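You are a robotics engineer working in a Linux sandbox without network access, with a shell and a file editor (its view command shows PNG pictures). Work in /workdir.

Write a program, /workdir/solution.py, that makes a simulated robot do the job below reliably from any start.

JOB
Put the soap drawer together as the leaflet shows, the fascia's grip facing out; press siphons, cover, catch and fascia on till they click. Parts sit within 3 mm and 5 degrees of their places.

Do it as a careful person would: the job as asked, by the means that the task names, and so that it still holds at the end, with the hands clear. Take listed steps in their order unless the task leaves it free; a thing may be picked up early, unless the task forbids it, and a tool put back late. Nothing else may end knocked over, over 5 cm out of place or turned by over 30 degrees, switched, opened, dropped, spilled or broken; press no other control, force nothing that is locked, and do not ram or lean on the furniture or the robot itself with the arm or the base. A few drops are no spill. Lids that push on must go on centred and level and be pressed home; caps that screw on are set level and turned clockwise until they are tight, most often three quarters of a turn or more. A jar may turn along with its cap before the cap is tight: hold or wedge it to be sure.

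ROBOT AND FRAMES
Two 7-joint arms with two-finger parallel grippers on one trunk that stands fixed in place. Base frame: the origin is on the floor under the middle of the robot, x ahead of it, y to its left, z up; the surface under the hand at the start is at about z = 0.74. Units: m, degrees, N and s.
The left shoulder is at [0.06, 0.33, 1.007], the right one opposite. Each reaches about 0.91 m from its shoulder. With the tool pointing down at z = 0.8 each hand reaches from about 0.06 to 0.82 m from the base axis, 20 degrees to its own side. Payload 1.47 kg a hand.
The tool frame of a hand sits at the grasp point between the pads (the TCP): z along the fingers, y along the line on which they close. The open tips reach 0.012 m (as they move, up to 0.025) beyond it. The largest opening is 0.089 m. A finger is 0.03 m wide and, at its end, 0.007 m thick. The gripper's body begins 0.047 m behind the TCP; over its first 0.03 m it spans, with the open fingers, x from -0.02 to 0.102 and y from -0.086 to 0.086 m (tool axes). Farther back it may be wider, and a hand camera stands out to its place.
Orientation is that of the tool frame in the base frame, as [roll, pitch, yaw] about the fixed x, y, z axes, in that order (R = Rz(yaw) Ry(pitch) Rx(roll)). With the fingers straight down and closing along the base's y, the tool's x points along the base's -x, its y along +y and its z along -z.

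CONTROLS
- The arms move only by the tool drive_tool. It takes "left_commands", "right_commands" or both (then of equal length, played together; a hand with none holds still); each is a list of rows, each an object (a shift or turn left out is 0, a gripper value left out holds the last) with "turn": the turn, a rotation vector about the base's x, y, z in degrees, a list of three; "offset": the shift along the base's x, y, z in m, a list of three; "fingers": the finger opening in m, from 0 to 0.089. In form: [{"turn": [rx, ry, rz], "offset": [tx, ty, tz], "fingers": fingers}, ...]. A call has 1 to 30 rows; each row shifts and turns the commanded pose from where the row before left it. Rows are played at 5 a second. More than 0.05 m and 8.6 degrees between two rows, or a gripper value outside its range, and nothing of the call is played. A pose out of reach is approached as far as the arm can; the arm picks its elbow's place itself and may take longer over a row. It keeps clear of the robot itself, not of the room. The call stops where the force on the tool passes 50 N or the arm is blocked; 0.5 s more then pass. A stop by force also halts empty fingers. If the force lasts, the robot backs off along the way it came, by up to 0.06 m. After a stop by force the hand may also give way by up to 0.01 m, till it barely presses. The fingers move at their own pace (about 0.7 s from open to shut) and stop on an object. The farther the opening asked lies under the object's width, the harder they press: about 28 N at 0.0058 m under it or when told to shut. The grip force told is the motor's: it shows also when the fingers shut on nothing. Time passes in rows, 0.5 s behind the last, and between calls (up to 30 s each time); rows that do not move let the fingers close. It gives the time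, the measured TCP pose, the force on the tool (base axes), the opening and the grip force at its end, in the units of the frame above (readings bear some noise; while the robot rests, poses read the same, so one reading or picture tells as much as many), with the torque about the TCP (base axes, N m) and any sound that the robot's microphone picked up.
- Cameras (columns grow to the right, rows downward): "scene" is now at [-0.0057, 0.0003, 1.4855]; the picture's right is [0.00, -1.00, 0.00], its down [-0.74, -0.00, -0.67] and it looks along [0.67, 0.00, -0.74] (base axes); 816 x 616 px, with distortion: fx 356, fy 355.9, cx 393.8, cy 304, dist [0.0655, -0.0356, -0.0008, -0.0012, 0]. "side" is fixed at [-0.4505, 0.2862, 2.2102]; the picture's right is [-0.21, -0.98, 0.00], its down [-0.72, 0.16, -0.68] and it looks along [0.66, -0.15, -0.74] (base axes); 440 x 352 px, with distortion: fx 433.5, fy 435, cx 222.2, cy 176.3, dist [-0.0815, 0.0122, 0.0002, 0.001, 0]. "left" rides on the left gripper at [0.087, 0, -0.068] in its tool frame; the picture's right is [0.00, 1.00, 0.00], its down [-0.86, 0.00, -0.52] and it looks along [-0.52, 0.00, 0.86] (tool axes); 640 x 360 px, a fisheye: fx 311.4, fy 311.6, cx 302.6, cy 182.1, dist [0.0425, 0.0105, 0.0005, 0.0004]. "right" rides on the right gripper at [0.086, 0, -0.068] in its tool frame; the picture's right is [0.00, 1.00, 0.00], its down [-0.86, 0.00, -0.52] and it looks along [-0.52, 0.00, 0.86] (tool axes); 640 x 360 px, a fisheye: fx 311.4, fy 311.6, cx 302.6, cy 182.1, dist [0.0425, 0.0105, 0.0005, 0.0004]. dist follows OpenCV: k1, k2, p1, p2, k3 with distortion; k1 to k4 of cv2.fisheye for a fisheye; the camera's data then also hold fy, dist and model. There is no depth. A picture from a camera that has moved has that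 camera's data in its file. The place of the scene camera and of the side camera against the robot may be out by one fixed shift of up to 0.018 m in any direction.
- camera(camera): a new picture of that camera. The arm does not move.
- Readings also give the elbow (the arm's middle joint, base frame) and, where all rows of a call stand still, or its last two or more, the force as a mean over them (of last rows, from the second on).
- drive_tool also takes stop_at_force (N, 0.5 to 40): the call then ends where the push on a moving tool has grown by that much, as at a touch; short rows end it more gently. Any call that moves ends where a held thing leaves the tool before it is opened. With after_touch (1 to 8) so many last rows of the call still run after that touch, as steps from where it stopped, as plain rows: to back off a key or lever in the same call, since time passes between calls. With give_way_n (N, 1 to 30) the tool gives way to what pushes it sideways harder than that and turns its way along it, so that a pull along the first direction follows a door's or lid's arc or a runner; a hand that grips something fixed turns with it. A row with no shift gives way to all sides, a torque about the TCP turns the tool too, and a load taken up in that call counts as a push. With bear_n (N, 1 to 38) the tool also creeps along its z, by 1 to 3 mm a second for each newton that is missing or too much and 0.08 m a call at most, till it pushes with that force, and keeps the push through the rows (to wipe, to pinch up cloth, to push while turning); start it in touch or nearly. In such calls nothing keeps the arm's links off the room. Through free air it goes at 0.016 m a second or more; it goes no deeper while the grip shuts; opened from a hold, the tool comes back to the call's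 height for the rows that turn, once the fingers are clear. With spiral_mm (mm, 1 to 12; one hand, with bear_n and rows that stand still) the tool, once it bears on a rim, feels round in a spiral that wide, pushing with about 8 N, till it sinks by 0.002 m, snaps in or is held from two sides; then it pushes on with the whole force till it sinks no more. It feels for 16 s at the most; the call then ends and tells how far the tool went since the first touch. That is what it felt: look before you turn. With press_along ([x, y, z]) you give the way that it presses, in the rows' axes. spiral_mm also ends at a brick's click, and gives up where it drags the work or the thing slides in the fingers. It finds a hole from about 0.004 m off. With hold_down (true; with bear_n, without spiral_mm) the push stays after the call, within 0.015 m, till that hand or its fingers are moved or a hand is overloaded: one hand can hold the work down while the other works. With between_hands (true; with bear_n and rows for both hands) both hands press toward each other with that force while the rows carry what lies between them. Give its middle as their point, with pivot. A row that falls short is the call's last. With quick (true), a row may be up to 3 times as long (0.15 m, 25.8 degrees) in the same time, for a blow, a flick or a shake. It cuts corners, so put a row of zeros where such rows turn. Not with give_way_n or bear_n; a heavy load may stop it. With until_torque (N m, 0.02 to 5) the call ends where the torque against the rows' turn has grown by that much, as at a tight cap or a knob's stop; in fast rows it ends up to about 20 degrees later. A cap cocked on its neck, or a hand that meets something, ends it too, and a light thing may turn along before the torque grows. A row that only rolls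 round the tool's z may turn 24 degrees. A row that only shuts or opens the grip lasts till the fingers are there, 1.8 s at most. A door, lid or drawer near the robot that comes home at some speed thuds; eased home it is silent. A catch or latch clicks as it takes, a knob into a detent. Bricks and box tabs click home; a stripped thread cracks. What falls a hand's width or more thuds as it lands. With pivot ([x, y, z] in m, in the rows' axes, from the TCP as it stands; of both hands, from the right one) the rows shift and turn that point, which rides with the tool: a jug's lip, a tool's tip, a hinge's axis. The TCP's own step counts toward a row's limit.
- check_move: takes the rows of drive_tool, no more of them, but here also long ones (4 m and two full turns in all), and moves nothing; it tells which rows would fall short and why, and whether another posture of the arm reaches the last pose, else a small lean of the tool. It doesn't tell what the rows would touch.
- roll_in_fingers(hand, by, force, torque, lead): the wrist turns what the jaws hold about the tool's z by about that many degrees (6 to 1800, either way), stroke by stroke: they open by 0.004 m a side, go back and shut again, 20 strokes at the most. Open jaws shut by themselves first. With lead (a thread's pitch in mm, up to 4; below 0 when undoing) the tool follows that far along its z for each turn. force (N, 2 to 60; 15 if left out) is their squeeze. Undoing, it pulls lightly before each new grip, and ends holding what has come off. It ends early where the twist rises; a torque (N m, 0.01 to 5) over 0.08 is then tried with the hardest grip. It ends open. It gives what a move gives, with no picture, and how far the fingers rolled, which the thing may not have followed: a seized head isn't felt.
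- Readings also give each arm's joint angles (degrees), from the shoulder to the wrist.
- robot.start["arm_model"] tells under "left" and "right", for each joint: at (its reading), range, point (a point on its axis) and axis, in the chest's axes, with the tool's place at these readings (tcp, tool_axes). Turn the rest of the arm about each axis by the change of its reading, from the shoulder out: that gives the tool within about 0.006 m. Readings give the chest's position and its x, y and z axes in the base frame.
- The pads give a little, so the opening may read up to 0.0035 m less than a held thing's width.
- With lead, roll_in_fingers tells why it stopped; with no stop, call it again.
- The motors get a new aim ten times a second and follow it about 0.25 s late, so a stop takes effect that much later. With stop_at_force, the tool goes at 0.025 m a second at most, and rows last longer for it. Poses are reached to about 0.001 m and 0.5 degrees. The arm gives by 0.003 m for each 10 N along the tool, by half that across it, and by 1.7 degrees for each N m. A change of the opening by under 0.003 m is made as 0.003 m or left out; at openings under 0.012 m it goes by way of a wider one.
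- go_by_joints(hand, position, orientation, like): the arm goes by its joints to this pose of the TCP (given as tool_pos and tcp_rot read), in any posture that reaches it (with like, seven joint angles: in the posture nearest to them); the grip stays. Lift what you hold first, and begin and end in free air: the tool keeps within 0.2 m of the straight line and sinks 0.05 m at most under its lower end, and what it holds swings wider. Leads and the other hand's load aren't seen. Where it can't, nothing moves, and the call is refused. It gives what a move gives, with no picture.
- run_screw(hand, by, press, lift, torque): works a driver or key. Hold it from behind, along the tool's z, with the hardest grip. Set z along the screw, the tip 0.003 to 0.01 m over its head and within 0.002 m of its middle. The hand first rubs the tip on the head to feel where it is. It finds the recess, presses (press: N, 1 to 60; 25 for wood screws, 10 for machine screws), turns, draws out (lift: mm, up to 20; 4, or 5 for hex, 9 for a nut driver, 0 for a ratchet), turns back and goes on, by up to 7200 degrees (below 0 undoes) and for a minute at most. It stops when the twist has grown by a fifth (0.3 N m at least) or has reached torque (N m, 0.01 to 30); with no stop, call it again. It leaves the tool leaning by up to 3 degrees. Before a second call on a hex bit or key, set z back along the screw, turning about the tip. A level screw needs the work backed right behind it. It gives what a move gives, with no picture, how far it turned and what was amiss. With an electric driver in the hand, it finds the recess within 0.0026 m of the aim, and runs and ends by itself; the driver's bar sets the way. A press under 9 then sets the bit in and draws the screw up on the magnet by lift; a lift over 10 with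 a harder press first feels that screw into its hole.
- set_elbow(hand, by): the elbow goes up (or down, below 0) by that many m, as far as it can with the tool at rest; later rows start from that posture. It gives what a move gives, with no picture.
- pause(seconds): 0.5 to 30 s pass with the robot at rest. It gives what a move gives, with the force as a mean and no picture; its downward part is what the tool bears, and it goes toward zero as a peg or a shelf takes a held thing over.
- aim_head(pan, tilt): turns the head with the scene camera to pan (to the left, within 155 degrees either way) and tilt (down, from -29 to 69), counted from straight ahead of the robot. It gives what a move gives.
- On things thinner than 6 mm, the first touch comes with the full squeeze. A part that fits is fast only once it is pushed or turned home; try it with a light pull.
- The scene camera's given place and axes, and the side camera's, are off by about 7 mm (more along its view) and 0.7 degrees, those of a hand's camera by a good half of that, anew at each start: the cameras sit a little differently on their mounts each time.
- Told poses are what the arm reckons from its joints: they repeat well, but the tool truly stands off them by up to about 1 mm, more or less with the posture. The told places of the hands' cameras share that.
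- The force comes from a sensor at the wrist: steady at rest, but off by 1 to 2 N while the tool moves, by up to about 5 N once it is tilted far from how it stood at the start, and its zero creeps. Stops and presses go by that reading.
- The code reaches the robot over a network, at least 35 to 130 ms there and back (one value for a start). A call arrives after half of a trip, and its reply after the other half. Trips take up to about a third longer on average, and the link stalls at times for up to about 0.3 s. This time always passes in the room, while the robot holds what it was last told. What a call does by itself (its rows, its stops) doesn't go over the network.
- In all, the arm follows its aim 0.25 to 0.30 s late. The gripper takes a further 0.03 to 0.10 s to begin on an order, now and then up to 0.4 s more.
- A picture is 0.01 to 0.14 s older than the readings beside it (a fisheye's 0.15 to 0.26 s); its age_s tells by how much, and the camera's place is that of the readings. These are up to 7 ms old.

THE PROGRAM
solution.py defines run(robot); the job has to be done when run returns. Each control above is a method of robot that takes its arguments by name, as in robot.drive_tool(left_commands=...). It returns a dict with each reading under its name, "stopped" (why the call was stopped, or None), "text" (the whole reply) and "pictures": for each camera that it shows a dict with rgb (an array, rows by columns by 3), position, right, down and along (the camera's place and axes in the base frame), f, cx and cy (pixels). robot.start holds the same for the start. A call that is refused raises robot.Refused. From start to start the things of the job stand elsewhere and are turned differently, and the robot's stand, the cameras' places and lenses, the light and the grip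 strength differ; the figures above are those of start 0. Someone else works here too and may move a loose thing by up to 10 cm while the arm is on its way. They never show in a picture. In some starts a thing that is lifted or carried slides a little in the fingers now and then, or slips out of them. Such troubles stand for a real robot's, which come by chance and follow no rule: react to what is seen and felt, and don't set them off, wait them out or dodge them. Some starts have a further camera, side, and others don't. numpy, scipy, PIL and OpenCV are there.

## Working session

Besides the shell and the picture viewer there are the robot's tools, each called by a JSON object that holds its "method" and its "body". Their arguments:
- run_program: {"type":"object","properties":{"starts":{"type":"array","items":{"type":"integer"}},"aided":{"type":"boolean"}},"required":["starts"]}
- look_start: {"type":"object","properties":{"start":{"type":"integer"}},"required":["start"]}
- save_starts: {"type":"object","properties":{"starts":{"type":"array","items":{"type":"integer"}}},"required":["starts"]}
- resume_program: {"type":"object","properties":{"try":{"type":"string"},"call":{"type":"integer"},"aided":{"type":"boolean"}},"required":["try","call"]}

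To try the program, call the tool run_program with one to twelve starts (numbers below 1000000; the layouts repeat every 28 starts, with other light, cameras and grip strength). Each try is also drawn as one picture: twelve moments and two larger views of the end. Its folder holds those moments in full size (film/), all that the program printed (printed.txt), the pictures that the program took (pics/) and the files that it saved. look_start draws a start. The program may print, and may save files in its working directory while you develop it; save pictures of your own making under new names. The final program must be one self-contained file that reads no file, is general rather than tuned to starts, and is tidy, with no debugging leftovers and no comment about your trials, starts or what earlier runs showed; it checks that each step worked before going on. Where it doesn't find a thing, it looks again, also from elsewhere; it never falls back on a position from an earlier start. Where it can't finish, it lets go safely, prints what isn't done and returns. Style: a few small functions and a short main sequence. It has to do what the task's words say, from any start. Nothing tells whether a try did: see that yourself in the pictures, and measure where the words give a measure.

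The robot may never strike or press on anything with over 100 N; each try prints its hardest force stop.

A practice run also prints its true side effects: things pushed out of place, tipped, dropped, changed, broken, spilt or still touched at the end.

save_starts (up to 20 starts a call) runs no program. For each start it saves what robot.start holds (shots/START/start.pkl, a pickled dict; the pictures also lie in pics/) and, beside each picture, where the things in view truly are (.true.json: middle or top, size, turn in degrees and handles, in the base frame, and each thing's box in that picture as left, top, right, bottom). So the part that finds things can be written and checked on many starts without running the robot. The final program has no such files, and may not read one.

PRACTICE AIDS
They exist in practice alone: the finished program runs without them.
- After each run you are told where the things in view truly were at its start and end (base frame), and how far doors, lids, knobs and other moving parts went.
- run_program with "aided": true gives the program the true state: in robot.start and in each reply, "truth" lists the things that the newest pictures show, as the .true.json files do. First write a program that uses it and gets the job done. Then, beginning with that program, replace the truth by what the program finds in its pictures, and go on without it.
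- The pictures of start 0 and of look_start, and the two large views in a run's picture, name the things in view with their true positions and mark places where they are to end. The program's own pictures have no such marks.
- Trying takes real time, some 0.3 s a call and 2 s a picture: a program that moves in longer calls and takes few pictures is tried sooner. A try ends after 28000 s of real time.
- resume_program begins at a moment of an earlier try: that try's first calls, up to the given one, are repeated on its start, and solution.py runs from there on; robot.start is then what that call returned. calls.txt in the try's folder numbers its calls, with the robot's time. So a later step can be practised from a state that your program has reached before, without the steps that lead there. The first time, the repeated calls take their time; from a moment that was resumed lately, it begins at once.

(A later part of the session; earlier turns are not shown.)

```bash
cd /workdir; cat src/c_vision.py
```

```text
# ---------------------------------------------------------------- vision

# Colours as (log red/green, log blue/green), counted from the colour of the table.
COLOURS = {"green": (-0.44, -0.55), "blue": (-0.37, 0.28), "teal": (-0.74, -0.14), "orange": (0.77, -0.99),
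           "wood": (0.35, -0.49), "grey": (0.19, -0.18)}
ON_TABLE = (5, 5, 0, 0, 0, 10)
BLUR = 0.4      # pixels


class Shot:
    """A picture of a hand camera, with the pose of the hand that took it."""

    def __init__(self, arm, picture):
        self.arm, self.lens, self.tool, self.opening = arm, picture, arm.pose, arm.opening
        self.told = shift(*np.multiply(picture["position"], 1000))
        self.told[:3, :3] = Rotation.from_matrix(
            np.transpose([picture["right"], picture["down"], picture["along"]])).as_matrix()
        self.rgb = picture["rgb"].astype(np.float32)
        self.fingers = bounds(self.tool, finger_solids(self.opening))
        self.tones = {}

    @property
    def camera(self):
        return shift(z=-self.arm.table) @ self.told @ self.arm.mount

    def project(self, points, to_camera=None):
        """The pixels of points; they are in the base frame unless `to_camera` tells otherwise."""
        x, y, z = apply(inv(self.camera) if to_camera is None else to_camera, points).T
        radius = np.hypot(x, y) + 1e-9
        angle = np.arctan2(radius, z)
        scale = angle * np.polyval([*self.lens["dist"][3::-1], 1], angle ** 2) / radius
        return np.stack([self.lens["f"] * x * scale + self.lens["cx"],
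                         self.lens["fy"] * y * scale + self.lens["cy"]], -1)

    def shows(self, points, boxes=()):
        """Which points are inside the picture, and not behind the fingers or these boxes."""
        pixels = self.project(points)
        inside = ((pixels > 4) & (pixels < np.subtract(self.rgb.shape[1::-1], 5))).all(1)
        return inside & ~hidden(self.camera[:3, 3], points, [*self.fingers, *boxes])

    def tone(self, name):
        """How much each pixel has the look of that name, from 0 to 1."""
        if name not in self.tones:
            self.tones[name] = self.make_tone(name).astype(np.float32)
        return self.tones[name]

    def make_tone(self, name):
        if name == "log":
            return np.log(cv2.GaussianBlur(self.rgb, (0, 0), 0.7) + 4)
        if name == "light":
            return self.tone("log")[..., 1]
        if name == "chroma":
            chroma = self.tone("log")[..., ::2] - self.tone("light")[..., None]
            return chroma - self.arm.table_colour
        if name == "table":
            return ramp(norm(self.tone("chroma"), axis=-1), 0.16, 0.08)
        if name == "table light":
            weight = cv2.resize(self.tone("table"), None, fx=1 / 8, fy=1 / 8, interpolation=cv2.INTER_AREA) + 1e-4
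            light = cv2.resize(self.tone("light"), weight.shape[::-1], interpolation=cv2.INTER_AREA)
            local = cv2.GaussianBlur(weight * light, (0, 0), 10) / cv2.GaussianBlur(weight, (0, 0), 10)
            return self.tone("light") - cv2.resize(local, self.rgb.shape[1::-1])
        if name == "pale":
            return ramp(self.tone("table light"), -0.25, 0.35) * ramp(norm(self.tone("chroma") - (-0.06, 0.04), axis=-1), 0.22, 0.1)
        if name == "white":
            return self.tone("grey") * ramp(self.tone("table light"), -0.6, 0.3)
        if name == "dull":
            bluish = np.interp(cv2.GaussianBlur(self.tone("grey"), (0, 0), 0.7), (0.1, 0.5, 0.72, 0.95), (0, 1, 1, 0.3))
            return bluish * ramp(self.tone("table light"), 0.6, 0.2) * (1 - self.tone("rim"))
        if name == "rim":
            ridge = cv2.morphologyEx(self.tone("light"), cv2.MORPH_TOPHAT, np.ones((13, 13), np.uint8))
            return ramp(ridge, 0, 0.7) * ramp(cv2.dilate(self.tone("grey"), np.ones((5, 5), np.uint8)), 0.2, 0.6)
        colour = np.array(COLOURS[name])
        share = self.tone("chroma") @ colour / (colour @ colour)
        off = norm(self.tone("chroma") - np.clip(share, 0, 1.3)[..., None] * colour, axis=-1)
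        return np.clip(share, 0, 1) * np.exp(-(off / (0.06 + 0.25 * norm(colour))) ** 2)


def sample(image, pixels):
    pixels = np.asarray(pixels, np.float32)
    return cv2.remap(image, pixels[..., 0], pixels[..., 1], cv2.INTER_LINEAR, borderMode=cv2.BORDER_REPLICATE)


def table_colour(shot):
    """The commonest bluish colour of a picture, as the measure for all other colours."""
    chroma = (shot.tone("log")[..., ::2] - shot.tone("light")[..., None]).reshape(-1, 2)[::7]
    bluish = chroma[chroma[:, 1] - chroma[:, 0] >= np.percentile(chroma[:, 1] - chroma[:, 0], 80) - 0.1]
    return np.median(bluish, 0)


def hull_samples(corners, eye, spacing):
    """Points along the outline of a convex shape as the eye sees it, with tangents and outward normals."""
    ahead = unit(corners.mean(0) - eye)
    across = unit(np.cross(ahead, (0.3, 0.5, 0.8)))
    flat = (corners - eye) @ np.transpose([across, np.cross(ahead, across)]) / ((corners - eye) @ ahead)[:, None]
    ring = corners[cv2.convexHull(np.float32(1000 * flat), returnPoints=False).ravel()]
    sides = np.roll(ring, -1, 0) - ring
    counts = np.maximum(1, np.round(norm(sides, axis=1) / spacing)).astype(int)
    shares = np.concatenate([(np.arange(n) + 0.5) / n for n in counts])[:, None]
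    sides = np.repeat(sides, counts, 0)
    points = np.repeat(ring, counts, 0) + shares * sides
    outward = unit(np.cross(sides, points - eye))
    return points, unit(sides), outward * np.sign(((points - corners.mean(0)) * outward).sum(1))[:, None]


def outline(kind, eye):
    """A thing's visible edges in its own frame: points, tangents and the way into its tone."""
    spacing = max(norm(eye) / 70, np.ptp(kind.solids[0], axis=0).max() / 40)
    found = []
    for i, solid in enumerate(kind.solids if kind.outlined else []):
        core = solid - kind.rounding * np.sign(solid - solid.mean(0))
        points, tangents, outward = hull_samples(core, eye, spacing)
        points = points + kind.rounding * outward
        others = bounds(UPRIGHT, kind.solids[:i] + kind.solids[i + 1:])
        keep = ~hidden(eye, eye + 3 * (points + 0.7 * outward - eye), others)
        found.append((points[keep], tangents[keep], -outward[keep]))
    for corners, sign in kind.faces:
        points, tangents, outward = hull_samples(corners, eye, spacing)
        keep = ~hidden(eye, points + 0.5 * unit(eye - points), bounds(UPRIGHT, kind.solids))
        found.append((points[keep], tangents[keep], -sign * outward[keep]))
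    return [np.vstack(part) for part in zip(*found)]


def find_edges(shot, tone, pixels, normals, reach):
    """The offset along each normal to the best edge, and how clear that edge is (0 to 1).

    A wide search goes by the tone. A narrow one goes by plain colour, which has no bias,
    and only asks that the tone be on the right side.
    """
    steps = np.arange(-reach - 2, reach + 2.1, 0.5)
    line = pixels[:, None] + steps[:, None] * normals[:, None]
    lines = [line + k * normals[:, None, ::-1] * (1, -1) for k in (-1.3, 0, 1.3)]
    profile, middle, fitting = sum(sample(shot.tone(tone), one) for one in lines) * 3, len(steps) // 2, 1.0
    if reach <= 2:
        outside, inside = profile[:, :middle].min(1), profile[:, middle:].max(1)
        fitting = ramp(inside - outside, 0.3, 1.2) * ramp(outside, 7, 4)
        colours = sum(sample(shot.rgb, one) for one in lines) / 3
        contrast = unit(colours[:, middle + 2:middle + 6].mean(1) - colours[:, middle - 5:middle - 1].mean(1))
        profile = np.einsum("nsc,nc->ns", colours, contrast) / 20
    slope = profile[:, 4:] + profile[:, 3:-1] - profile[:, 1:-3] - profile[:, :-4]
    steps = steps[2:-2]
    best = 1 + np.argmax((slope * (1 - 0.4 * (steps / reach) ** 2))[:, 1:-1], 1)
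    before, peak, after = (slope[np.arange(len(best)), best + k] for k in (-1, 0, 1))
    fraction = np.clip((before - after) / np.minimum(before - 2 * peak + after, -1e-6) / 2, -1, 1)
    return steps[best] + fraction / 2, fitting * ramp(peak, 0.2, 0.8)


def measure(shot, kind, pose, boxes, reach):
    """The thing's edge points that the shot shows: (points, pixels, normals, offsets, clarity)."""
    to_camera = inv(shot.camera) @ pose
    points, tangents, inward = outline(kind, inv(to_camera)[:3, 3])
    shown = shot.shows(apply(pose, points), boxes)
    if shown.sum() < 4:
        return None
    points, tangents, inward = points[shown], tangents[shown], inward[shown]
    pixels = shot.project(points, to_camera)
    normals = unit(shot.project(points + 0.1 * tangents, to_camera) - pixels)[:, ::-1] * (1, -1)
    normals *= np.sign(((shot.project(points + 0.1 * inward, to_camera) - pixels) * normals).sum(1))[:, None]
    return points, pixels, normals, *find_edges(shot, kind.tone, pixels, normals, reach)


def fit(kind, shots, place, count, boxes, reaches):
    """Fits a thing's edges to the shots.

    place(x, i) gives the thing's pose for shot i from `count` unknowns x, each expected to
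    lie within about 1 of 0. Returns x and the share of the edges that were found in place.
    One more unknown lets all edges swell alike, as blur makes them do.
    """
    x, support = np.zeros(count + 1), 0.0
    for reach in reaches:
        rows, offsets, clarity = [], [], []
        for i, shot in enumerate(shots):
            seen = measure(shot, kind, place(x[:-1], i), boxes, reach)
            if seen:
                points, pixels, normals = seen[:3]
                moved = [shot.project(points, inv(shot.camera) @ place(x[:-1] + 0.01 * d, i)) for d in np.eye(count)]
                rows.append(np.einsum("knc,nc->nk", [*moved, pixels + 0.01 * BLUR * normals] - pixels, normals) / 0.01)
                offsets.append(seen[3] - BLUR * x[-1])
                clarity.append(seen[4])
        if not rows:
            return x[:-1], 0.0
        rows, offsets, clarity = np.vstack(rows), np.concatenate(offsets), np.concatenate(clarity)
        step = np.zeros_like(x)
        for spread in np.geomspace(reach, max(0.4, reach / 8), 8):
            weights = clarity / (spread ** 2 + (offsets - rows @ step) ** 2) / 4
            step = np.linalg.solve(rows.T @ (rows * weights[:, None]) + np.eye(len(x)), rows.T @ (weights * offsets) - x)
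        x = x + step
        support = np.sum(clarity * np.exp(-(offsets - rows @ step) ** 2)) / (len(clarity) + 4)
    return x[:-1], support


def refine(kind, shots, pose, boxes, spread=ON_TABLE, axes=np.eye(4)):
    """The pose that fits the shots best, and its support.

    `spread` tells how far it may be off along and about each of the axes.
    """
    frame = axes.copy()
    frame[:3, 3] = kind.centre(pose)
    freedom = np.diag(spread)[np.nonzero(spread)]
    nearest = min(norm(shot.camera[:3, 3] - frame[:3, 3]) for shot in shots)
    widest = np.clip(1.5 * max(spread[:3]) * shots[0].lens["f"] / nearest, 5, 24)

    def place(x, _=None):
        return frame @ twist(x @ freedom) @ inv(frame) @ pose

    x, support = fit(kind, shots, place, len(freedom), boxes, [*np.geomspace(widest, 3, 4), 3, 1.5, 1.5])
    return place(x), support


def hole_evidence(kind, shots, pose, boxes):
    """From 1 if the thing's openings are seen where this pose has them, to -1 if seen not to be there."""
    votes = []
    for shot, (middle, normal, half) in product(shots, kind.holes):
        facing = unit(apply(inv(pose), [shot.camera[:3, 3]])[0] - middle) @ normal
        around = np.array([d for d in product((-1, 0, 1), repeat=3) if np.abs(d).sum() == 1 and np.dot(d, half)])
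        points = apply(pose, np.vstack([middle + 0.4 * around * half, middle + around * np.add(half, 2)]))
        if facing > 0.3 and shot.shows(points, boxes).all():
            inside, outside = sample(shot.tone("light"), shot.project(points)[None]).reshape(2, -1)
            votes.append((facing ** 2, ramp(outside.min() - np.median(inside), 0.06, 0.16)
                          - ramp(np.median(outside) - np.median(inside), 0.13, 0.03)))
    return sum(weight * vote for weight, vote in votes) / (0.05 + sum(weight for weight, _ in votes))


def top_view(shots, tone, height, area, cell, boxes):
    """The tone on a level plane, merged from the shots, for the area (x0, y0, x1, y1)."""
    size = np.ceil(np.subtract(area[2:], area[:2]) / cell / 4).astype(int)
    x, y = np.meshgrid(*(area[k] + cell * (4 * np.arange(size[k]) + 1.5) for k in (0, 1)))
    points = np.stack([x.ravel(), y.ravel(), np.full(x.size, height)], 1)
    total, weights = 0, 1e-6
    for shot in shots:
        rays = shot.camera[:3, 3] - points
        weight = shot.shows(points, boxes) * (300 * rays[:, 2] / (rays ** 2).sum(1)) ** 3
        coarse = np.float32(np.dstack([shot.project(points).reshape(*x.shape, 2), weight.reshape(x.shape)]))
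        coarse[..., 2] *= cv2.erode(np.uint8(coarse[..., 2] > 0), None)
        fine = cv2.resize(coarse, None, fx=4, fy=4)
        total, weights = total + fine[..., 2] * sample(shot.tone(tone), fine[..., :2]), weights + fine[..., 2]
    return np.float32(total / weights)


def peaks(view, pattern, yaws, area, cell):
    """The two best places (x, y, yaw) for a pattern in a top view."""
    best, best_yaw = np.zeros_like(view), np.zeros_like(view)
    half = len(pattern) // 2
    for yaw in yaws:
        turned = cv2.warpAffine(pattern, cv2.getRotationMatrix2D((half, half), -float(yaw), 1), pattern.shape)
        score = cv2.filter2D(view, -1, turned, borderType=cv2.BORDER_CONSTANT)
        best_yaw[score > best] = yaw
        best = np.maximum(best, score)
    found, least = [], max(0.1, 0.55 * best.max())
    while len(found) < 2 and best.max() > least:
        row, column = np.unravel_index(best.argmax(), best.shape)
        found.append((area[0] + cell * column, area[1] + cell * row, best_yaw[row, column]))
        cv2.circle(best, (int(column), int(row)), half, 0, -1)
    return found


def plan_of(kind, pose, cell):
    """A thing seen from above: its tone counts for it, and that tone round about it against it."""
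    half = int(max(norm(apply(pose, solid)[:, :2], axis=1).max() for solid in kind.solids) / cell) + 7
    inside = np.zeros((2 * half + 1,) * 2, np.uint8)
    for corners, sign in [(solid, 1) for solid in kind.solids] if kind.outlined else kind.faces:
        ring = cv2.convexHull(np.int32(16 * (apply(pose, corners)[:, :2] / cell + half)))
        cv2.fillConvexPoly(inside, ring, int(sign > 0), cv2.LINE_8, 4)
    around = cv2.dilate(inside, cv2.getStructuringElement(cv2.MORPH_ELLIPSE, (11, 11))) - inside
    return np.float32(inside / inside.sum() - around / around.sum())


def guesses(kind, shots, area, boxes):
    """Rough poses of a thing that rests somewhere in the area (x0, y0, x1, y1)."""
    cell = 1.5 if kind.size < 80 else 2.0 if kind.size < 150 else 3.0
    found = []
    for rest in kind.rests:
        pose = kind.resting(rest)
        top = apply(pose, np.vstack(kind.solids))[:, 2].max()
        view = top_view(shots, kind.tone, 0.65 * top if kind.outlined else kind.faces[0][0][0, 2], area, cell, boxes)
        yaws = np.arange(0, 360 if kind.tone == "rim" else 180, 15 if kind.size < 50 else 4)
        extra = range(0, 360, {"orange": 30, "wood": 90}.get(kind.tone, 180))
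        for x, y, yaw in peaks(view, plan_of(kind, pose, cell), yaws, area, cell):
            for pose in (kind.resting(rest, x, y, yaw + more) for more in extra):
                if not any(kind.alike(pose, other, 15, 20) for other in found):
                    found.append(pose)
    return found


def filling(kind, shots, points, boxes):
    """For each point, how much it has the thing's tone in the shots that show it."""
    shown = np.array([shot.shows(points, boxes) for shot in shots])
    pixels = [np.clip(shot.project(points), 0, np.subtract(shot.rgb.shape[1::-1], 1)).round().astype(int) for shot in shots]
    tones = np.array([shot.tone(kind.tone)[rows, columns] for shot, (columns, rows) in zip(shots, np.swapaxes(pixels, 1, 2))])
    return ((shown * tones).sum(0) + 0.1) / (shown.sum(0) + 0.4)


def tumbled_guesses(kind, shots, area, boxes):
    """Rough poses of a thing that may lie anyhow: many random ones climb till they are filled with its tone."""
    cell, dice = np.clip(kind.size / 25, 2.5, 5), np.random.default_rng(0)
    corner, shape = np.array([*area[:2], -cell]), np.ceil(np.divide([*np.subtract(area[2:], area[:2]), 130], cell)).astype(int)
    points = corner + cell * np.indices(shape).reshape(3, -1).T
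    volume = np.where((gap(points, boxes) > -1) & (points[:, 2] > -1), filling(kind, shots, points, boxes), -1).reshape(shape)
    body = kind.core - kind.middle
    weights = np.maximum(ndimage.gaussian_filter(volume, kind.size / 8 / cell).ravel(), 0) ** 8 + 1e-12
    places, spins = dice.choice(points, 400, p=weights / weights.sum()), Rotation.random(400, dice).as_matrix()
    for spread in np.geomspace(1, 0.08, 14):
        steps = spread * dice.normal(size=(2, 12, 400, 3)) * (np.arange(12) > 0)[:, None, None]
        tried = places + 0.15 * kind.size * steps[0], Rotation.from_rotvec(0.5 * np.vstack(steps[1])).as_matrix().reshape(12, 400, 3, 3) @ spins
        cells = (body @ np.swapaxes(tried[1], -1, -2) + tried[0][:, :, None] - corner) / cell
        scores = ndimage.map_coordinates(volume, np.moveaxis(cells, -1, 0), order=1).mean(-1)
        places, spins = (one[scores.argmax(0), np.arange(400)] for one in tried)
    found = []
    for i in np.argsort(-scores.max(0)):
        pose = shift(*places[i]) @ turn(*Rotation.from_matrix(spins[i]).as_rotvec(degrees=True)) @ shift(*-kind.middle)
        if len(found) < 10 and not any(kind.alike(pose, other, 8, 20) for other in found):
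            found.append(pose)
    return found


def leaflet_guesses(shots, area):
    """Rough poses of the leaflet, from the line on which it meets the table."""
    pattern = np.zeros((85, 85), np.float32)
    pattern[3:-3, 37:48] = -1 / 529
    pattern[8:-8, 43:48] = 1 / 345
    places = peaks(top_view(shots, "grey", 0, area, 6, []), pattern, range(-36, 37, 3), area, 6)
    return [shift(x, y) @ turn(z=yaw - 90) for x, y, yaw in places]
```

```bash
cd /workdir; cat src/d_arm.py src/e_travel.py
```

```text
# ---------------------------------------------------------------- arms

TABLE = 740.0
OPEN = 88.0
CAMERA = (87, 0, -68)


def tip_depth(opening):
    """How far the finger tips reach beyond the TCP; they swing on 55 mm links."""
    return np.sqrt(55 ** 2 - (opening / 2 - 9) ** 2) - 30


def finger_solids(opening):
    tip, inner = tip_depth(opening), opening / 2
    return [solid * (1, side, 1) for side in (-1, 1)
            for solid in (box(33, (inner - 1, inner + 15), (tip - 45, tip + 1.5)),
                          box(33, (inner - 3, inner + 27), (-90, tip - 39)))]


def hand_balls(opening):
    """Balls (x, y, z, radius) in the tool frame that cover fingers, links, body and camera."""
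    tip, inner = tip_depth(opening), opening / 2
    half = [(x, inner + y, tip - z, 0) for x in (-15, -7.5, 0, 7.5, 15)
            for y, z in ((0, 0), (7, 0), (13, 11), (0, 22), (13, 25), (14, 38))]
    half += [(0, inner + 12, tip - 47, 14), (0, inner + 27, tip - 57, 12), (0, inner + 40, tip - 68, 12),
             (0, 27, -70, 30), (0, 17, -120, 38)]
    middle = [(0, 0, -70, 30), (0, 0, -170, 42), (0, 0, -215, 50), (0, 0, -260, 50),
              (-45, 0, -100, 24), (90, 0, -82, 21), (58, 0, -105, 10)]
    return np.vstack([half, np.multiply(half, (1, -1, 1, 1)), middle])


def rows_between(a, b, pace):
    """Drive rows for the straight way from pose a to pose b, at `pace` mm a row at most."""
    offset, spin = difference(a, b)
    count = max(1, int(np.ceil(max(norm(offset) / pace, norm(spin) / 8.4))))
    return [{"offset": (offset / count / 1000).tolist(), "turn": (spin / count).tolist()}] * count


class Arm:
    """One arm: its kinematics, its latest readings and its plain moves."""

    def __init__(self, robot, side, readings):
        self.robot, self.side, self.readings = robot, side, readings
        model = robot.start["arm_model"][side]
        chest = np.eye(4)
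        chest[:3, :3] = np.transpose(robot.start["chest axes"])
        chest[:3, 3] = np.multiply(robot.start["chest position"], 1000) - (0, 0, TABLE)
        self.zero, self.limits = np.array(model["at"]), np.array(model["range"])
        self.points = apply(chest, np.multiply(model["point"], 1000))
        self.axes = unit(np.array(model["axis"]) @ chest[:3, :3].T)
        self.flange = chest @ shift(*np.multiply(model["tcp"], 1000))
        self.flange[:3, :3] = chest[:3, :3] @ np.transpose(model["tool_axes"])
        self.shoulder = self.points[0]
        self.table = TABLE
        self.mount = np.eye(4)
        self.table_colour = None
        self.held = None
        self.heard = ""

    @property
    def pose(self):
        pose = shift(*np.multiply(self.readings[self.side + "_tool_pos"], 1000) - (0, 0, self.table))
        pose[:3, :3] = Rotation.from_euler("xyz", self.readings[self.side + "_tcp_rot"], degrees=True).as_matrix()
        return pose

    @property
    def joints(self):
        return np.array(self.readings[self.side + "_joint angles"])

    @property
    def opening(self):
        return self.readings[self.side + "_width"] * 1000

    @property
    def force(self):
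        return np.array(self.readings[self.side + "_wrist_force"])

    def forward(self, joints):
        """The tool poses and the joints' points and axes for rows of joint angles."""
        chain = np.tile(np.eye(4), (len(joints), 1, 1))
        points, axes = [], []
        for point, axis, angles in zip(self.points, self.axes, (joints - self.zero).T):
            points.append(chain[:, :3, :3] @ point + chain[:, :3, 3])
            axes.append(chain[:, :3, :3] @ axis)
            chain[:, :3, :3] = chain[:, :3, :3] @ Rotation.from_rotvec(np.outer(angles, axis), degrees=True).as_matrix()
            chain[:, :3, 3] = points[-1] - chain[:, :3, :3] @ point
        return chain @ self.flange, np.stack(points, 1), np.stack(axes, 1)

    def postures(self, poses):
        """Elbow-up joint angles for the poses, and the strain of each (infinite out of reach)."""
        out = poses[:, :3, 3] - 150 * poses[:, :3, 2] - self.shoulder
        joints = np.tile([0.0, 20, 0, 100, 0, 70, 0], (len(poses), 1))
        joints[:, 0] = np.degrees(np.arctan2(out[:, 1], out[:, 0])) * self.axes[0, 2]
        reached, _, axes = self.forward(joints)
        sine = (np.cross(reached[:, :3, 0], poses[:, :3, 0]) * axes[:, 6]).sum(1)
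        joints[:, 6] = np.degrees(np.arctan2(sine, (reached[:, :3, 0] * poses[:, :3, 0]).sum(1)))
        for step in range(30):
            reached, points, axes = self.forward(joints)
            offset, spin = difference(reached, poses)
            error = np.hstack([offset / 5, spin])
            jacobian = np.dstack([np.radians(np.cross(axes, reached[:, None, :3, 3] - points)) / 5, axes])
            ease = -joints * (0, 0, 0.3, 0, 0.08, 0, 0)
            ease[:, 6] = np.clip(joints[:, 6], -145, 145) - joints[:, 6]
            ease *= step < 24
            error_left = error - np.einsum("nji,nj->ni", jacobian, ease)
            gram = np.swapaxes(jacobian, 1, 2) @ jacobian + 1e-3 * np.eye(6)
            change = ease + (jacobian @ np.linalg.solve(gram, error_left[..., None]))[..., 0]
            joints += change / np.maximum(1, abs(change).max(1, keepdims=True) / 20)
            joints[:, 3] = np.maximum(joints[:, 3], 38)
            joints[:, 6] = (joints[:, 6] + 180) % 360 - 180
        margin = np.minimum(joints - self.limits[:, 0], self.limits[:, 1] - joints).min(1)
        strain = (np.maximum(0, 70 - joints[:, 3]) / 20) ** 2 + (np.maximum(0, 35 - margin) / 20) ** 2
        strain += (np.maximum(0, 25 - joints[:, 5]) / 40) ** 2 + (joints[:, 4] / 120) ** 2
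        wrist, half_span = points[:, 5, :2], abs(self.shoulder[1])
        from_trunk = np.hypot(wrist[:, 0] - self.shoulder[0], np.maximum(0, abs(wrist[:, 1]) - half_span))
        strain += (np.maximum(0, 260 - norm(wrist - self.shoulder[:2], axis=1)) / 50) ** 2
        strain += (np.maximum(0, 220 - from_trunk) / 35) ** 2
        strain += self.crossing(poses[:, :3, 3])
        return joints, np.where((norm(error, axis=1) < 0.2) & (margin > 10), strain, np.inf)

    def crossing(self, points):
        """The strain of reaching far over to the other arm's side."""
        return (np.maximum(0, -np.sign(self.shoulder[1]) * points[..., 1] - 130) / 70) ** 2

    def link_balls(self, joints):
        """Centres of the balls, 55 mm in radius, that cover forearm and wrist."""
        points = self.forward(joints)[1]
        elbow, wrist, last = points[:, 3], points[:, 5], points[:, 6]
        return np.stack([elbow, (elbow + wrist) / 2, (elbow + 4 * wrist) / 5, wrist, (wrist + last) / 2], 1)

    def call(self, control, **arguments):
        try:
            reply = getattr(self.robot, control)(**arguments)
        except self.robot.Refused as refusal:
            raise Failed(f"the {self.side} arm's {control} was refused: {refusal}")
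        self.readings.update(reply)
        self.heard += " ".join(line for line in reply["text"].splitlines() if "heard" in line)
        if "left the tool" in (reply.get("stopped") or "") and self.held:
            name, self.held = self.held.name, None
            raise Failed(f"the {name} slipped out of the fingers")
        return reply

    def can_follow(self, poses):
        """Asks the robot whether the tool gets through these poses in straight lines."""
        steps = [difference(a, b) for a, b in zip([self.pose, *poses], poses)]
        rows = [{"offset": (offset / 1000).tolist(), "turn": spin.tolist()} for offset, spin in steps]
        try:
            return "fall short" not in self.robot.check_move(**{self.side + "_commands": rows})["text"]
        except self.robot.Refused:
            return False

    def play(self, rows, **options):
        """Plays drive rows; returns why they were stopped, if they were."""
        for first in range(0, len(rows), 30):
            reply = self.call("drive_tool", **{self.side + "_commands": rows[first:first + 30]}, **options)
            if reply["stopped"]:
                return reply["stopped"]
        return None

    def move(self, *poses, pace=30, opening=None, **options):
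        """Goes through the poses in straight lines, and makes sure of having arrived."""
        rows = [row for a, b in zip([self.pose, *poses], poses) for row in rows_between(a, b, pace)]
        if opening is not None:
            rows[0] = {**rows[0], "fingers": opening / 1000}
        stopped = self.play(rows + [{"offset": [0, 0, 0]}] * 2 * (pace > 10), **options)
        distance, angle = apart(self.pose, poses[-1])
        if stopped or distance > 5 or angle > 2.5:
            raise Failed(f"the {self.side} hand did not arrive: {stopped or 'it fell short'}")

    def swing(self, pose, joints):
        """Goes to the pose by the joints, in the posture nearest to the given one."""
        self.call("go_by_joints", hand=self.side, like=joints.tolist(),
                  position=((pose[:3, 3] + (0, 0, self.table)) / 1000).tolist(),
                  orientation=Rotation.from_matrix(pose[:3, :3]).as_euler("xyz", degrees=True).tolist())

    def grip(self, opening):
        self.play([{"fingers": float(np.clip(opening, 0, OPEN)) / 1000}])

    def snap(self):
        self.call("pause", seconds=0.5)
        shot = Shot(self, self.call("camera", camera=self.side)["pictures"][self.side])
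        if self.table_colour is None:
            self.table_colour = table_colour(shot)
        return shot


# ---------------------------------------------------------------- getting about

AREA = (270, -560, 1030, 560)
WALL = bounds(UPRIGHT, [box((1040, 1100), 3000, (0, 1000))])
HOVER = 55.0


class Bench:
    """Both arms, and what is known about the things on the table."""

    def __init__(self, robot):
        readings = dict(robot.start)
        self.arms = [Arm(robot, side, readings) for side in ("left", "right")]
        self.poses = {}         # of the things that rest on the table
        self.seated = {}        # of the parts that are in, counted from the shell
        self.sure = set()       # the things of which it is known which way round they lie
        self.doubtful = set()   # the seated parts that are yet to be looked at
        self.unclicked = []     # the seated parts that gave no click even when pressed from above
        self.shunned = []       # tool poses that led to trouble

    def other(self, arm):
        return self.arms[arm is self.arms[0]]

    def boxes(self, *leave_out, margin=0.0):
        poses = {**self.poses, **{name: self.poses["shell"] @ seat for name, seat in self.seated.items()}}
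        return [one for name, pose in poses.items() if name not in leave_out
                for one in bounds(pose, KINDS[name].bulk, margin)]


def room(tools, balls, boxes):
    """For each tool pose, the least distance from the balls to the table and the boxes."""
    centres = apply(tools, balls[:, :3])
    return (np.minimum(gap(centres, boxes), centres[..., 2]) - balls[:, 3]).min(-1)


def load_balls(arm, opening):
    """The balls that cover the hand and what it holds."""
    if not arm.held:
        return np.vstack([hand_balls(opening), hand_balls(arm.opening)])
    points = apply(arm.held.hold, skin(KINDS[arm.held.name].bulk, 22))
    return np.vstack([hand_balls(arm.opening), np.pad(points, ((0, 0), (0, 1)))])


def arm_boxes(arm):
    """The room that an arm takes up as it stands."""
    links = [one for centre in arm.link_balls(arm.joints[None])[0] for one in bounds(shift(*centre), [box(100, 100, 100)])]
    hand = [box(70, 170, (-85, -30)), box((-62, 105), 100, (-280, -60)), *finger_solids(arm.opening)]
    return links + bounds(arm.pose, hand)


def ease(bench, arm, tools, opening, boxes, ways=()):
    """The cost of each tool pose for the arm: infinite if it is out of reach or in the way of something.

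    Each of the ways is a function that gives further poses which have to be fit as well.
    """
    balls = hand_balls(opening)
    balls[balls[:, 3] > 0, 3] += 4
    cost = np.where(room(tools, balls, []) > 0.8, 0.0, np.inf)
    cost[norm(tools[:, :3, 3] - 230 * tools[:, :3, 2] - arm.shoulder, axis=1) > 730] = np.inf
    for poses in (tools, *(way(tools) for way in ways)):
        live = np.flatnonzero(np.isfinite(cost))
        free = room(poses[live], balls, boxes + WALL) if len(live) else np.zeros(0)
        cost[live] += np.where(free > 0, 0.3 * ramp(free, 12, 0), np.inf)
        live = np.flatnonzero(np.isfinite(cost))
        if len(live):
            joints, strain = arm.postures(poses[live])
            strain[gap(arm.link_balls(joints), boxes + WALL).min(1) < 65] = np.inf
            cost[live] += (strain + abs(joints - arm.joints).max(1) / 500) / (1 + len(ways))
    for pose in bench.shunned:
        distance, angle = apart(tools, pose)
        cost += 2 * ((distance < 40) & (angle < 20))
    return cost


def backed(tools, distance=HOVER):
    return tools @ shift(z=-distance)


def lifted(tools, height=HOVER):
    return shift(z=height) @ tools


def line(a, b, spacing=15):
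    """Poses along the straight way from a to b, without a."""
    offset, spin = difference(a, b)
    count = 1 + int(max(norm(offset) / spacing, norm(spin) / 8))
    return [shift(*a[:3, 3] + k / count * offset) @ turn(*k / count * spin) @ shift(*-a[:3, 3]) @ a
            for k in range(1, count + 1)]


def raised(arm, pose, balls, height):
    """The pose lifted till all is that high, and drawn in if the reach asks for it; with its joints."""
    pose = lifted(pose, max(0, height - room(pose, balls, [])))
    inward = unit((arm.shoulder - pose[:3, 3]) * (1, 1, 0))
    poses = np.array([shift(*pull * inward) @ pose for pull in (0, 20, 50, 100)])
    joints, strain = arm.postures(poses)
    best = np.argmin(strain + (0, 2, 4, 6))
    return (poses[best], joints[best]) if np.isfinite(strain[best]) else (None, None)


def routes(bench, arm, goal, opening, floor):
    """Clear ways to the goal, the lowest first: up, across by the joints, and down."""
    start, balls = arm.pose, load_balls(arm, opening)
    boxes = bench.boxes() + WALL + arm_boxes(bench.other(arm))
    least = min(12, room(start, balls, boxes) - 2, max(0, room(goal, balls, boxes) - 2))
    nearby = norm(goal[:2, 3] - start[:2, 3]) < 90
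    for height in [0] * int(nearby) + [floor + more for more in (0, 40, 80, 140, 220)]:
        (first, begin), (last, end) = (raised(arm, pose, balls, height) for pose in (start, goal))
        if first is None or last is None:
            continue
        begin[6] += 360 * np.round((arm.joints[6] - begin[6]) / 360)
        joints = np.linspace(begin, end, 2 + int(abs(end - begin).max() / 15))
        way = [first, *arm.forward(joints)[0][1:-1], last, goal]
        dense = np.array([pose for a, b in zip([start, *way], way) for pose in line(a, b)])
        if room(dense, balls, boxes).min() > least and gap(arm.link_balls(joints), boxes).min() > 55:
            yield [pose for before, pose in zip([start, *way], way) if max(apart(before, pose)) > 0.01] or [goal]


def home(arm):
    return shift(420, np.copysign(590, arm.shoulder[1]), 240) @ turn(z=180) @ DOWN


def follow(arm, ways, opening=None, then=()):
    """Takes the first of the ways that the arm can go, with the poses after it; tells if there was one."""
    for way in ways:
        if len(way) + len(then) <= 30 and arm.can_follow([*way, *then]):
            arm.move(*way, pace=25 if arm.held else 45, opening=opening)
            return True
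    return False


def raise_elbow(arm):
    """Brings the elbow back up, as planning takes it to be; tells whether it is."""
    if abs(arm.joints[2]) > 35 and arm.joints[1] > 0:
        arm.call("set_elbow", hand=arm.side, by=0.2)
    return abs(arm.joints[2]) < 65


def travel(bench, arm, goal, opening=None, floor=85, then=()):
    """Takes the hand to the goal, if need be by way of its home, where it may change its posture."""
    near = apart(arm.pose, goal)[0] < 30
    if near or raise_elbow(arm) or arm.held:
        if follow(arm, routes(bench, arm, goal, opening or arm.opening, floor), opening, then):
            return
    go_home(bench, arm)
    if not follow(arm, routes(bench, arm, goal, opening or arm.opening, floor), opening, then):
        bench.shunned.append(goal)
        raise Failed(f"the {arm.side} hand finds no clear way")


def go_home(bench, arm):
    """Takes the hand to its home; where no straight way leads there, it rises and swings over by the joints."""
    goal = home(arm)
    raise_elbow(arm)
    if not follow(arm, routes(bench, arm, goal, arm.opening, 130)):
        inward = unit((arm.shoulder - arm.pose[:3, 3]) * (1, 1, 0))
        high = lifted(arm.pose, max(0, 220 - room(arm.pose, load_balls(arm, OPEN), [])))
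        plumb = shift(*high[:2, 3], 240) @ turn(z=np.degrees(np.arctan2(-high[0, 1], high[1, 1]))) @ DOWN
        ways = ([lifted(arm.pose, 30), shift(*pull * inward) @ pose] for pull in (0, 60, 120, -60) for pose in (plumb, high))
        if not follow(arm, ways):
            raise Failed(f"the {arm.side} hand finds no way home")
    elif raise_elbow(arm):
        return
    arm.swing(goal, arm.postures(goal[None])[0][0])


def park(bench, arm):
    if apart(arm.pose, home(arm))[0] > 20:
        go_home(bench, arm)
```

```bash
cd /workdir; cat src/f_find.py
```

```text
# ---------------------------------------------------------------- finding things

@dataclass
class Sighting:
    """One way in which a thing may lie, and how well the pictures bear it out."""
    pose: np.ndarray
    support: float
    evidence: float
    score: float


def around(point, radius):
    return (*np.maximum(point[:2] - radius, AREA[:2]), *np.minimum(point[:2] + radius, AREA[2:]))


def recognise(bench, name, shots, area):
    """The distinct ways in which the thing may lie in the area, the likeliest first."""
    kind, known = KINDS[name], bench.poses.get(name)
    boxes = bench.boxes(name, margin=1)
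    rough = leaflet_guesses(shots, area) if name == "leaflet" else guesses(kind, shots, area, boxes)
    if name in PLATES and "block" in bench.poses:
        rough += [bench.poses["block"] @ quarter @ slot for quarter in (UPRIGHT, turn(z=90)) for slot in SLOTS]
    found = []
    for guess in rough if known is None else [known, *rough]:
        pose, support = refine(kind, shots, guess, boxes, (15, 15, 0, 0, 0, 6) if name == "leaflet" else ON_TABLE)
        evidence = hole_evidence(kind, shots, pose, boxes)
        trusted = name in bench.sure and kind.alike(pose, known) or name in PLATES and pose[2, 2] > 0.9
        found.append(Sighting(pose, support, evidence, support + 0.5 * evidence + 0.3 * trusted))
    least = max([0.2, *(one.support - 0.2 for one in found)])
    found = sorted((one for one in found if one.support > least), key=lambda one: -one.score)
    return [one for i, one in enumerate(found) if not any(kind.alike(one.pose, better.pose) for better in found[:i])]


def update(bench, name, shots, area):
    """Notes where the shots show the thing; returns the ways of lying that are still in question."""
    if name in PLATES and "block" in bench.poses:
        update(bench, "block", shots, around(bench.poses["block"][:3, 3], 170))
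    found = recognise(bench, name, shots, area)
    found = [one for one in found if one.score > found[0].score - 0.18]
    if found:
        bench.poses[name] = found[0].pose
        (bench.sure.add if len(found) == 1 or not KINDS[name].holes else bench.sure.discard)(name)
    return found


def look(bench, arms, target, distance, wish):
    """A picture of the target from the easiest place; wish(tools, eyes) adds to the cost of places."""
    boxes, choices = bench.boxes(margin=15), []
    for arm in arms:
        ahead = np.degrees(np.arctan2(*(target - arm.shoulder)[1::-1]))
        options = np.array(list(product((0, 20, 40, 55), range(0, 360, 30), (0, 60, 140))))
        tools = np.array([shift(*target) @ turn(z=ahead) @ turn(y=-lean) @ turn(z=heading) @ DOWN
                          @ shift(z=-distance - more) for lean, heading, more in options])
        eyes = apply(tools, [CAMERA])[:, 0]
        costs = ease(bench, arm, tools, OPEN, boxes) + wish(tools, eyes) + options[:, 0] / 100 + options[:, 2] / 100
        costs += 2 * ramp(unit(eyes - target)[:, 2], 0.6, 0.3) + 3 * ramp(room(tools, hand_balls(OPEN), []), 40, 20)
        costs += 5 * hidden(eyes, target + 25 * unit(eyes - target), [b for b in bench.boxes() if gap(target, [b]) > 8])
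        choices.append((costs.min(), arm, tools[costs.argmin()]))
    cost, arm, tool = min(choices, key=lambda choice: choice[0])
    if not np.isfinite(cost):
        raise Failed("there is no place to look from")
    park(bench, bench.other(arm))
    travel(bench, arm, tool, OPEN)
    return arm.snap()


def novelty(shots):
    """A wish for places unlike those of these shots."""
    return lambda tools, _: sum(2 * ramp(apart(tools, shot.tool)[1], 100, 0) for shot in shots)


def survey(bench, heading=90):
    """Pictures of the whole table from high up."""
    shots = []
    for arm, side in zip(bench.arms, (1, -1)):
        park(bench, bench.other(arm))
        for y in (100, 340):
            travel(bench, arm, shift(570, side * y, 320) @ turn(z=side * heading) @ turn(y=15) @ DOWN, OPEN)
            shots.append(arm.snap())
    return shots


def take_stock(bench, shots, names):
    for name in names:
        bench.poses.pop(name, None)
        bench.sure.discard(name)
    for name in names:
        update(bench, name, shots, AREA)
        bench.sure.discard(name)


def loose(bench):
    return [name for name in KINDS if name not in (*bench.seated, "leaflet", "shell")]


def search(bench, name):
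    """Looks all over the table again for a thing that is not where it was."""
    for heading in (90, -90, 150):
        shots = survey(bench, heading)
        update(bench, "shell", shots, AREA)
        take_stock(bench, shots, loose(bench))
        if name in bench.poses:
            return
    raise Failed(f"the {name} is not to be seen")


def locate(bench, name):
    """Looks at a thing from close by, from more sides if it is not plain which way round it lies."""
    kind, shots, rivals = KINDS[name], [], []
    for _ in range(4):
        if name not in bench.poses:
            search(bench, name)
            shots = []
        target = kind.centre(bench.poses[name])
        normals = [-pose[:3, 2] for pose in [one.pose for one in rivals if not one.evidence] or [bench.poses[name]]]

        def wish(tools, eyes):
            facing = (unit(eyes - target) @ np.transpose(normals)) * bool(kind.holes)
            return novelty(shots)(tools, eyes) - 1.5 * ramp(facing if rivals else abs(facing), 0.3, 0.65).sum(1)

        shots.append(look(bench, bench.arms, target, 50 + 0.55 * kind.size, wish))
        rivals = update(bench, name, shots, around(target, 120 + kind.size / 2))
        if rivals and name in bench.sure and rivals[0].support > 0.4 and norm(kind.centre(rivals[0].pose) - target) < 40:
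            return
        if not rivals and len(shots) > 1 and name != "shell":
            del bench.poses[name]
    if not rivals:
        raise Failed(f"the {name} is not to be seen")


def sits(bench, name):
    """Whether a picture along the shell's compartments shows the part in its seat."""
    kind, shots = KINDS[name], []
    for _ in range(2):
        shell = bench.poses["shell"]
        target = kind.centre(shell @ bench.seated[name])

        def wish(tools, eyes):
            return novelty(shots)(tools, eyes) + 4 * abs(unit(eyes - target) @ shell[:3, 0])

        shots.append(look(bench, bench.arms, target, 60 + 0.4 * kind.size, wish))
        update(bench, "shell", shots[-1:], around(shell[:3, 3], 200))
        seat = bench.poses["shell"] @ bench.seated[name]
        pose, support = refine(kind, shots[-1:], seat, bench.boxes(name), (1, 1, 2, 1.5, 1.5, 1.5))
        if support > 0.4 and kind.alike(seat, pose, 4, 4):
            return True
    return False


def calibrate(bench, arm):
    """Finds how the camera truly sits on the hand, from views of the shell's rim from all sides."""
    shots, places = [], []
    for _ in range(9):
        shot = look(bench, [arm], apply(bench.poses["shell"], [(0, 0, RIM)])[0], 190, novelty(shots[-3:]))
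        if update(bench, "shell", [shot], around(bench.poses["shell"][:3, 3], 240)):
            shots.append(shot)
            places.append(bench.poses["shell"][:3, 3])
        if len(shots) >= 4:
            rough = shift(*np.mean(places[-4:], 0) - places[-1]) @ bench.poses["shell"]
            if fit_mount(bench, arm, shots[-4:], rough):
                return
    raise Failed(f"the {arm.side} camera could not be calibrated")


def fit_mount(bench, arm, shots, rough):
    """Fits the camera's mount, the shell's pose and a little play for each shot; tells if they agree."""
    cameras = [shot.camera for shot in shots]

    def unpack(x):
        return twist(x[:6] * (5, 5, 7, 0.5, 0.5, 0.5)), rough @ twist([*x[6:9] * (6, 6, 0.5), 0, 0, 2 * x[9]])

    def place(x, i):
        mount, pose = unpack(x)
        return cameras[i] @ inv(cameras[i] @ mount) @ shift(*0.25 * x[10 + 3 * i:13 + 3 * i]) @ pose

    x, support = fit(KINDS["shell"], shots, place, 10 + 3 * len(shots), [], (18, 14, 10, 7, 5, 3, 3, 1.5, 1.5))
    if support < 0.5 or abs(x).max() > 5:
        return False
    mount, pose = unpack(x)
    arm.mount, arm.table = arm.mount @ mount, arm.table + pose[2, 3]
    bench.poses["shell"] = shift(z=-pose[2, 3]) @ pose
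    return True


def get_bearings(bench):
    """Finds the leaflet and the shell, calibrates both cameras on the shell, then finds all the rest."""
    for heading in (90, -90, 150):
        shots = survey(bench, heading)
        take_stock(bench, shots, ["leaflet", "shell"])
        if "shell" in bench.poses and "leaflet" in bench.poses:
            for arm in bench.arms[::-1]:
                calibrate(bench, arm)
            return take_stock(bench, shots, ["leaflet", *loose(bench)])
    raise Failed("the shell and the leaflet are not to be seen")
```

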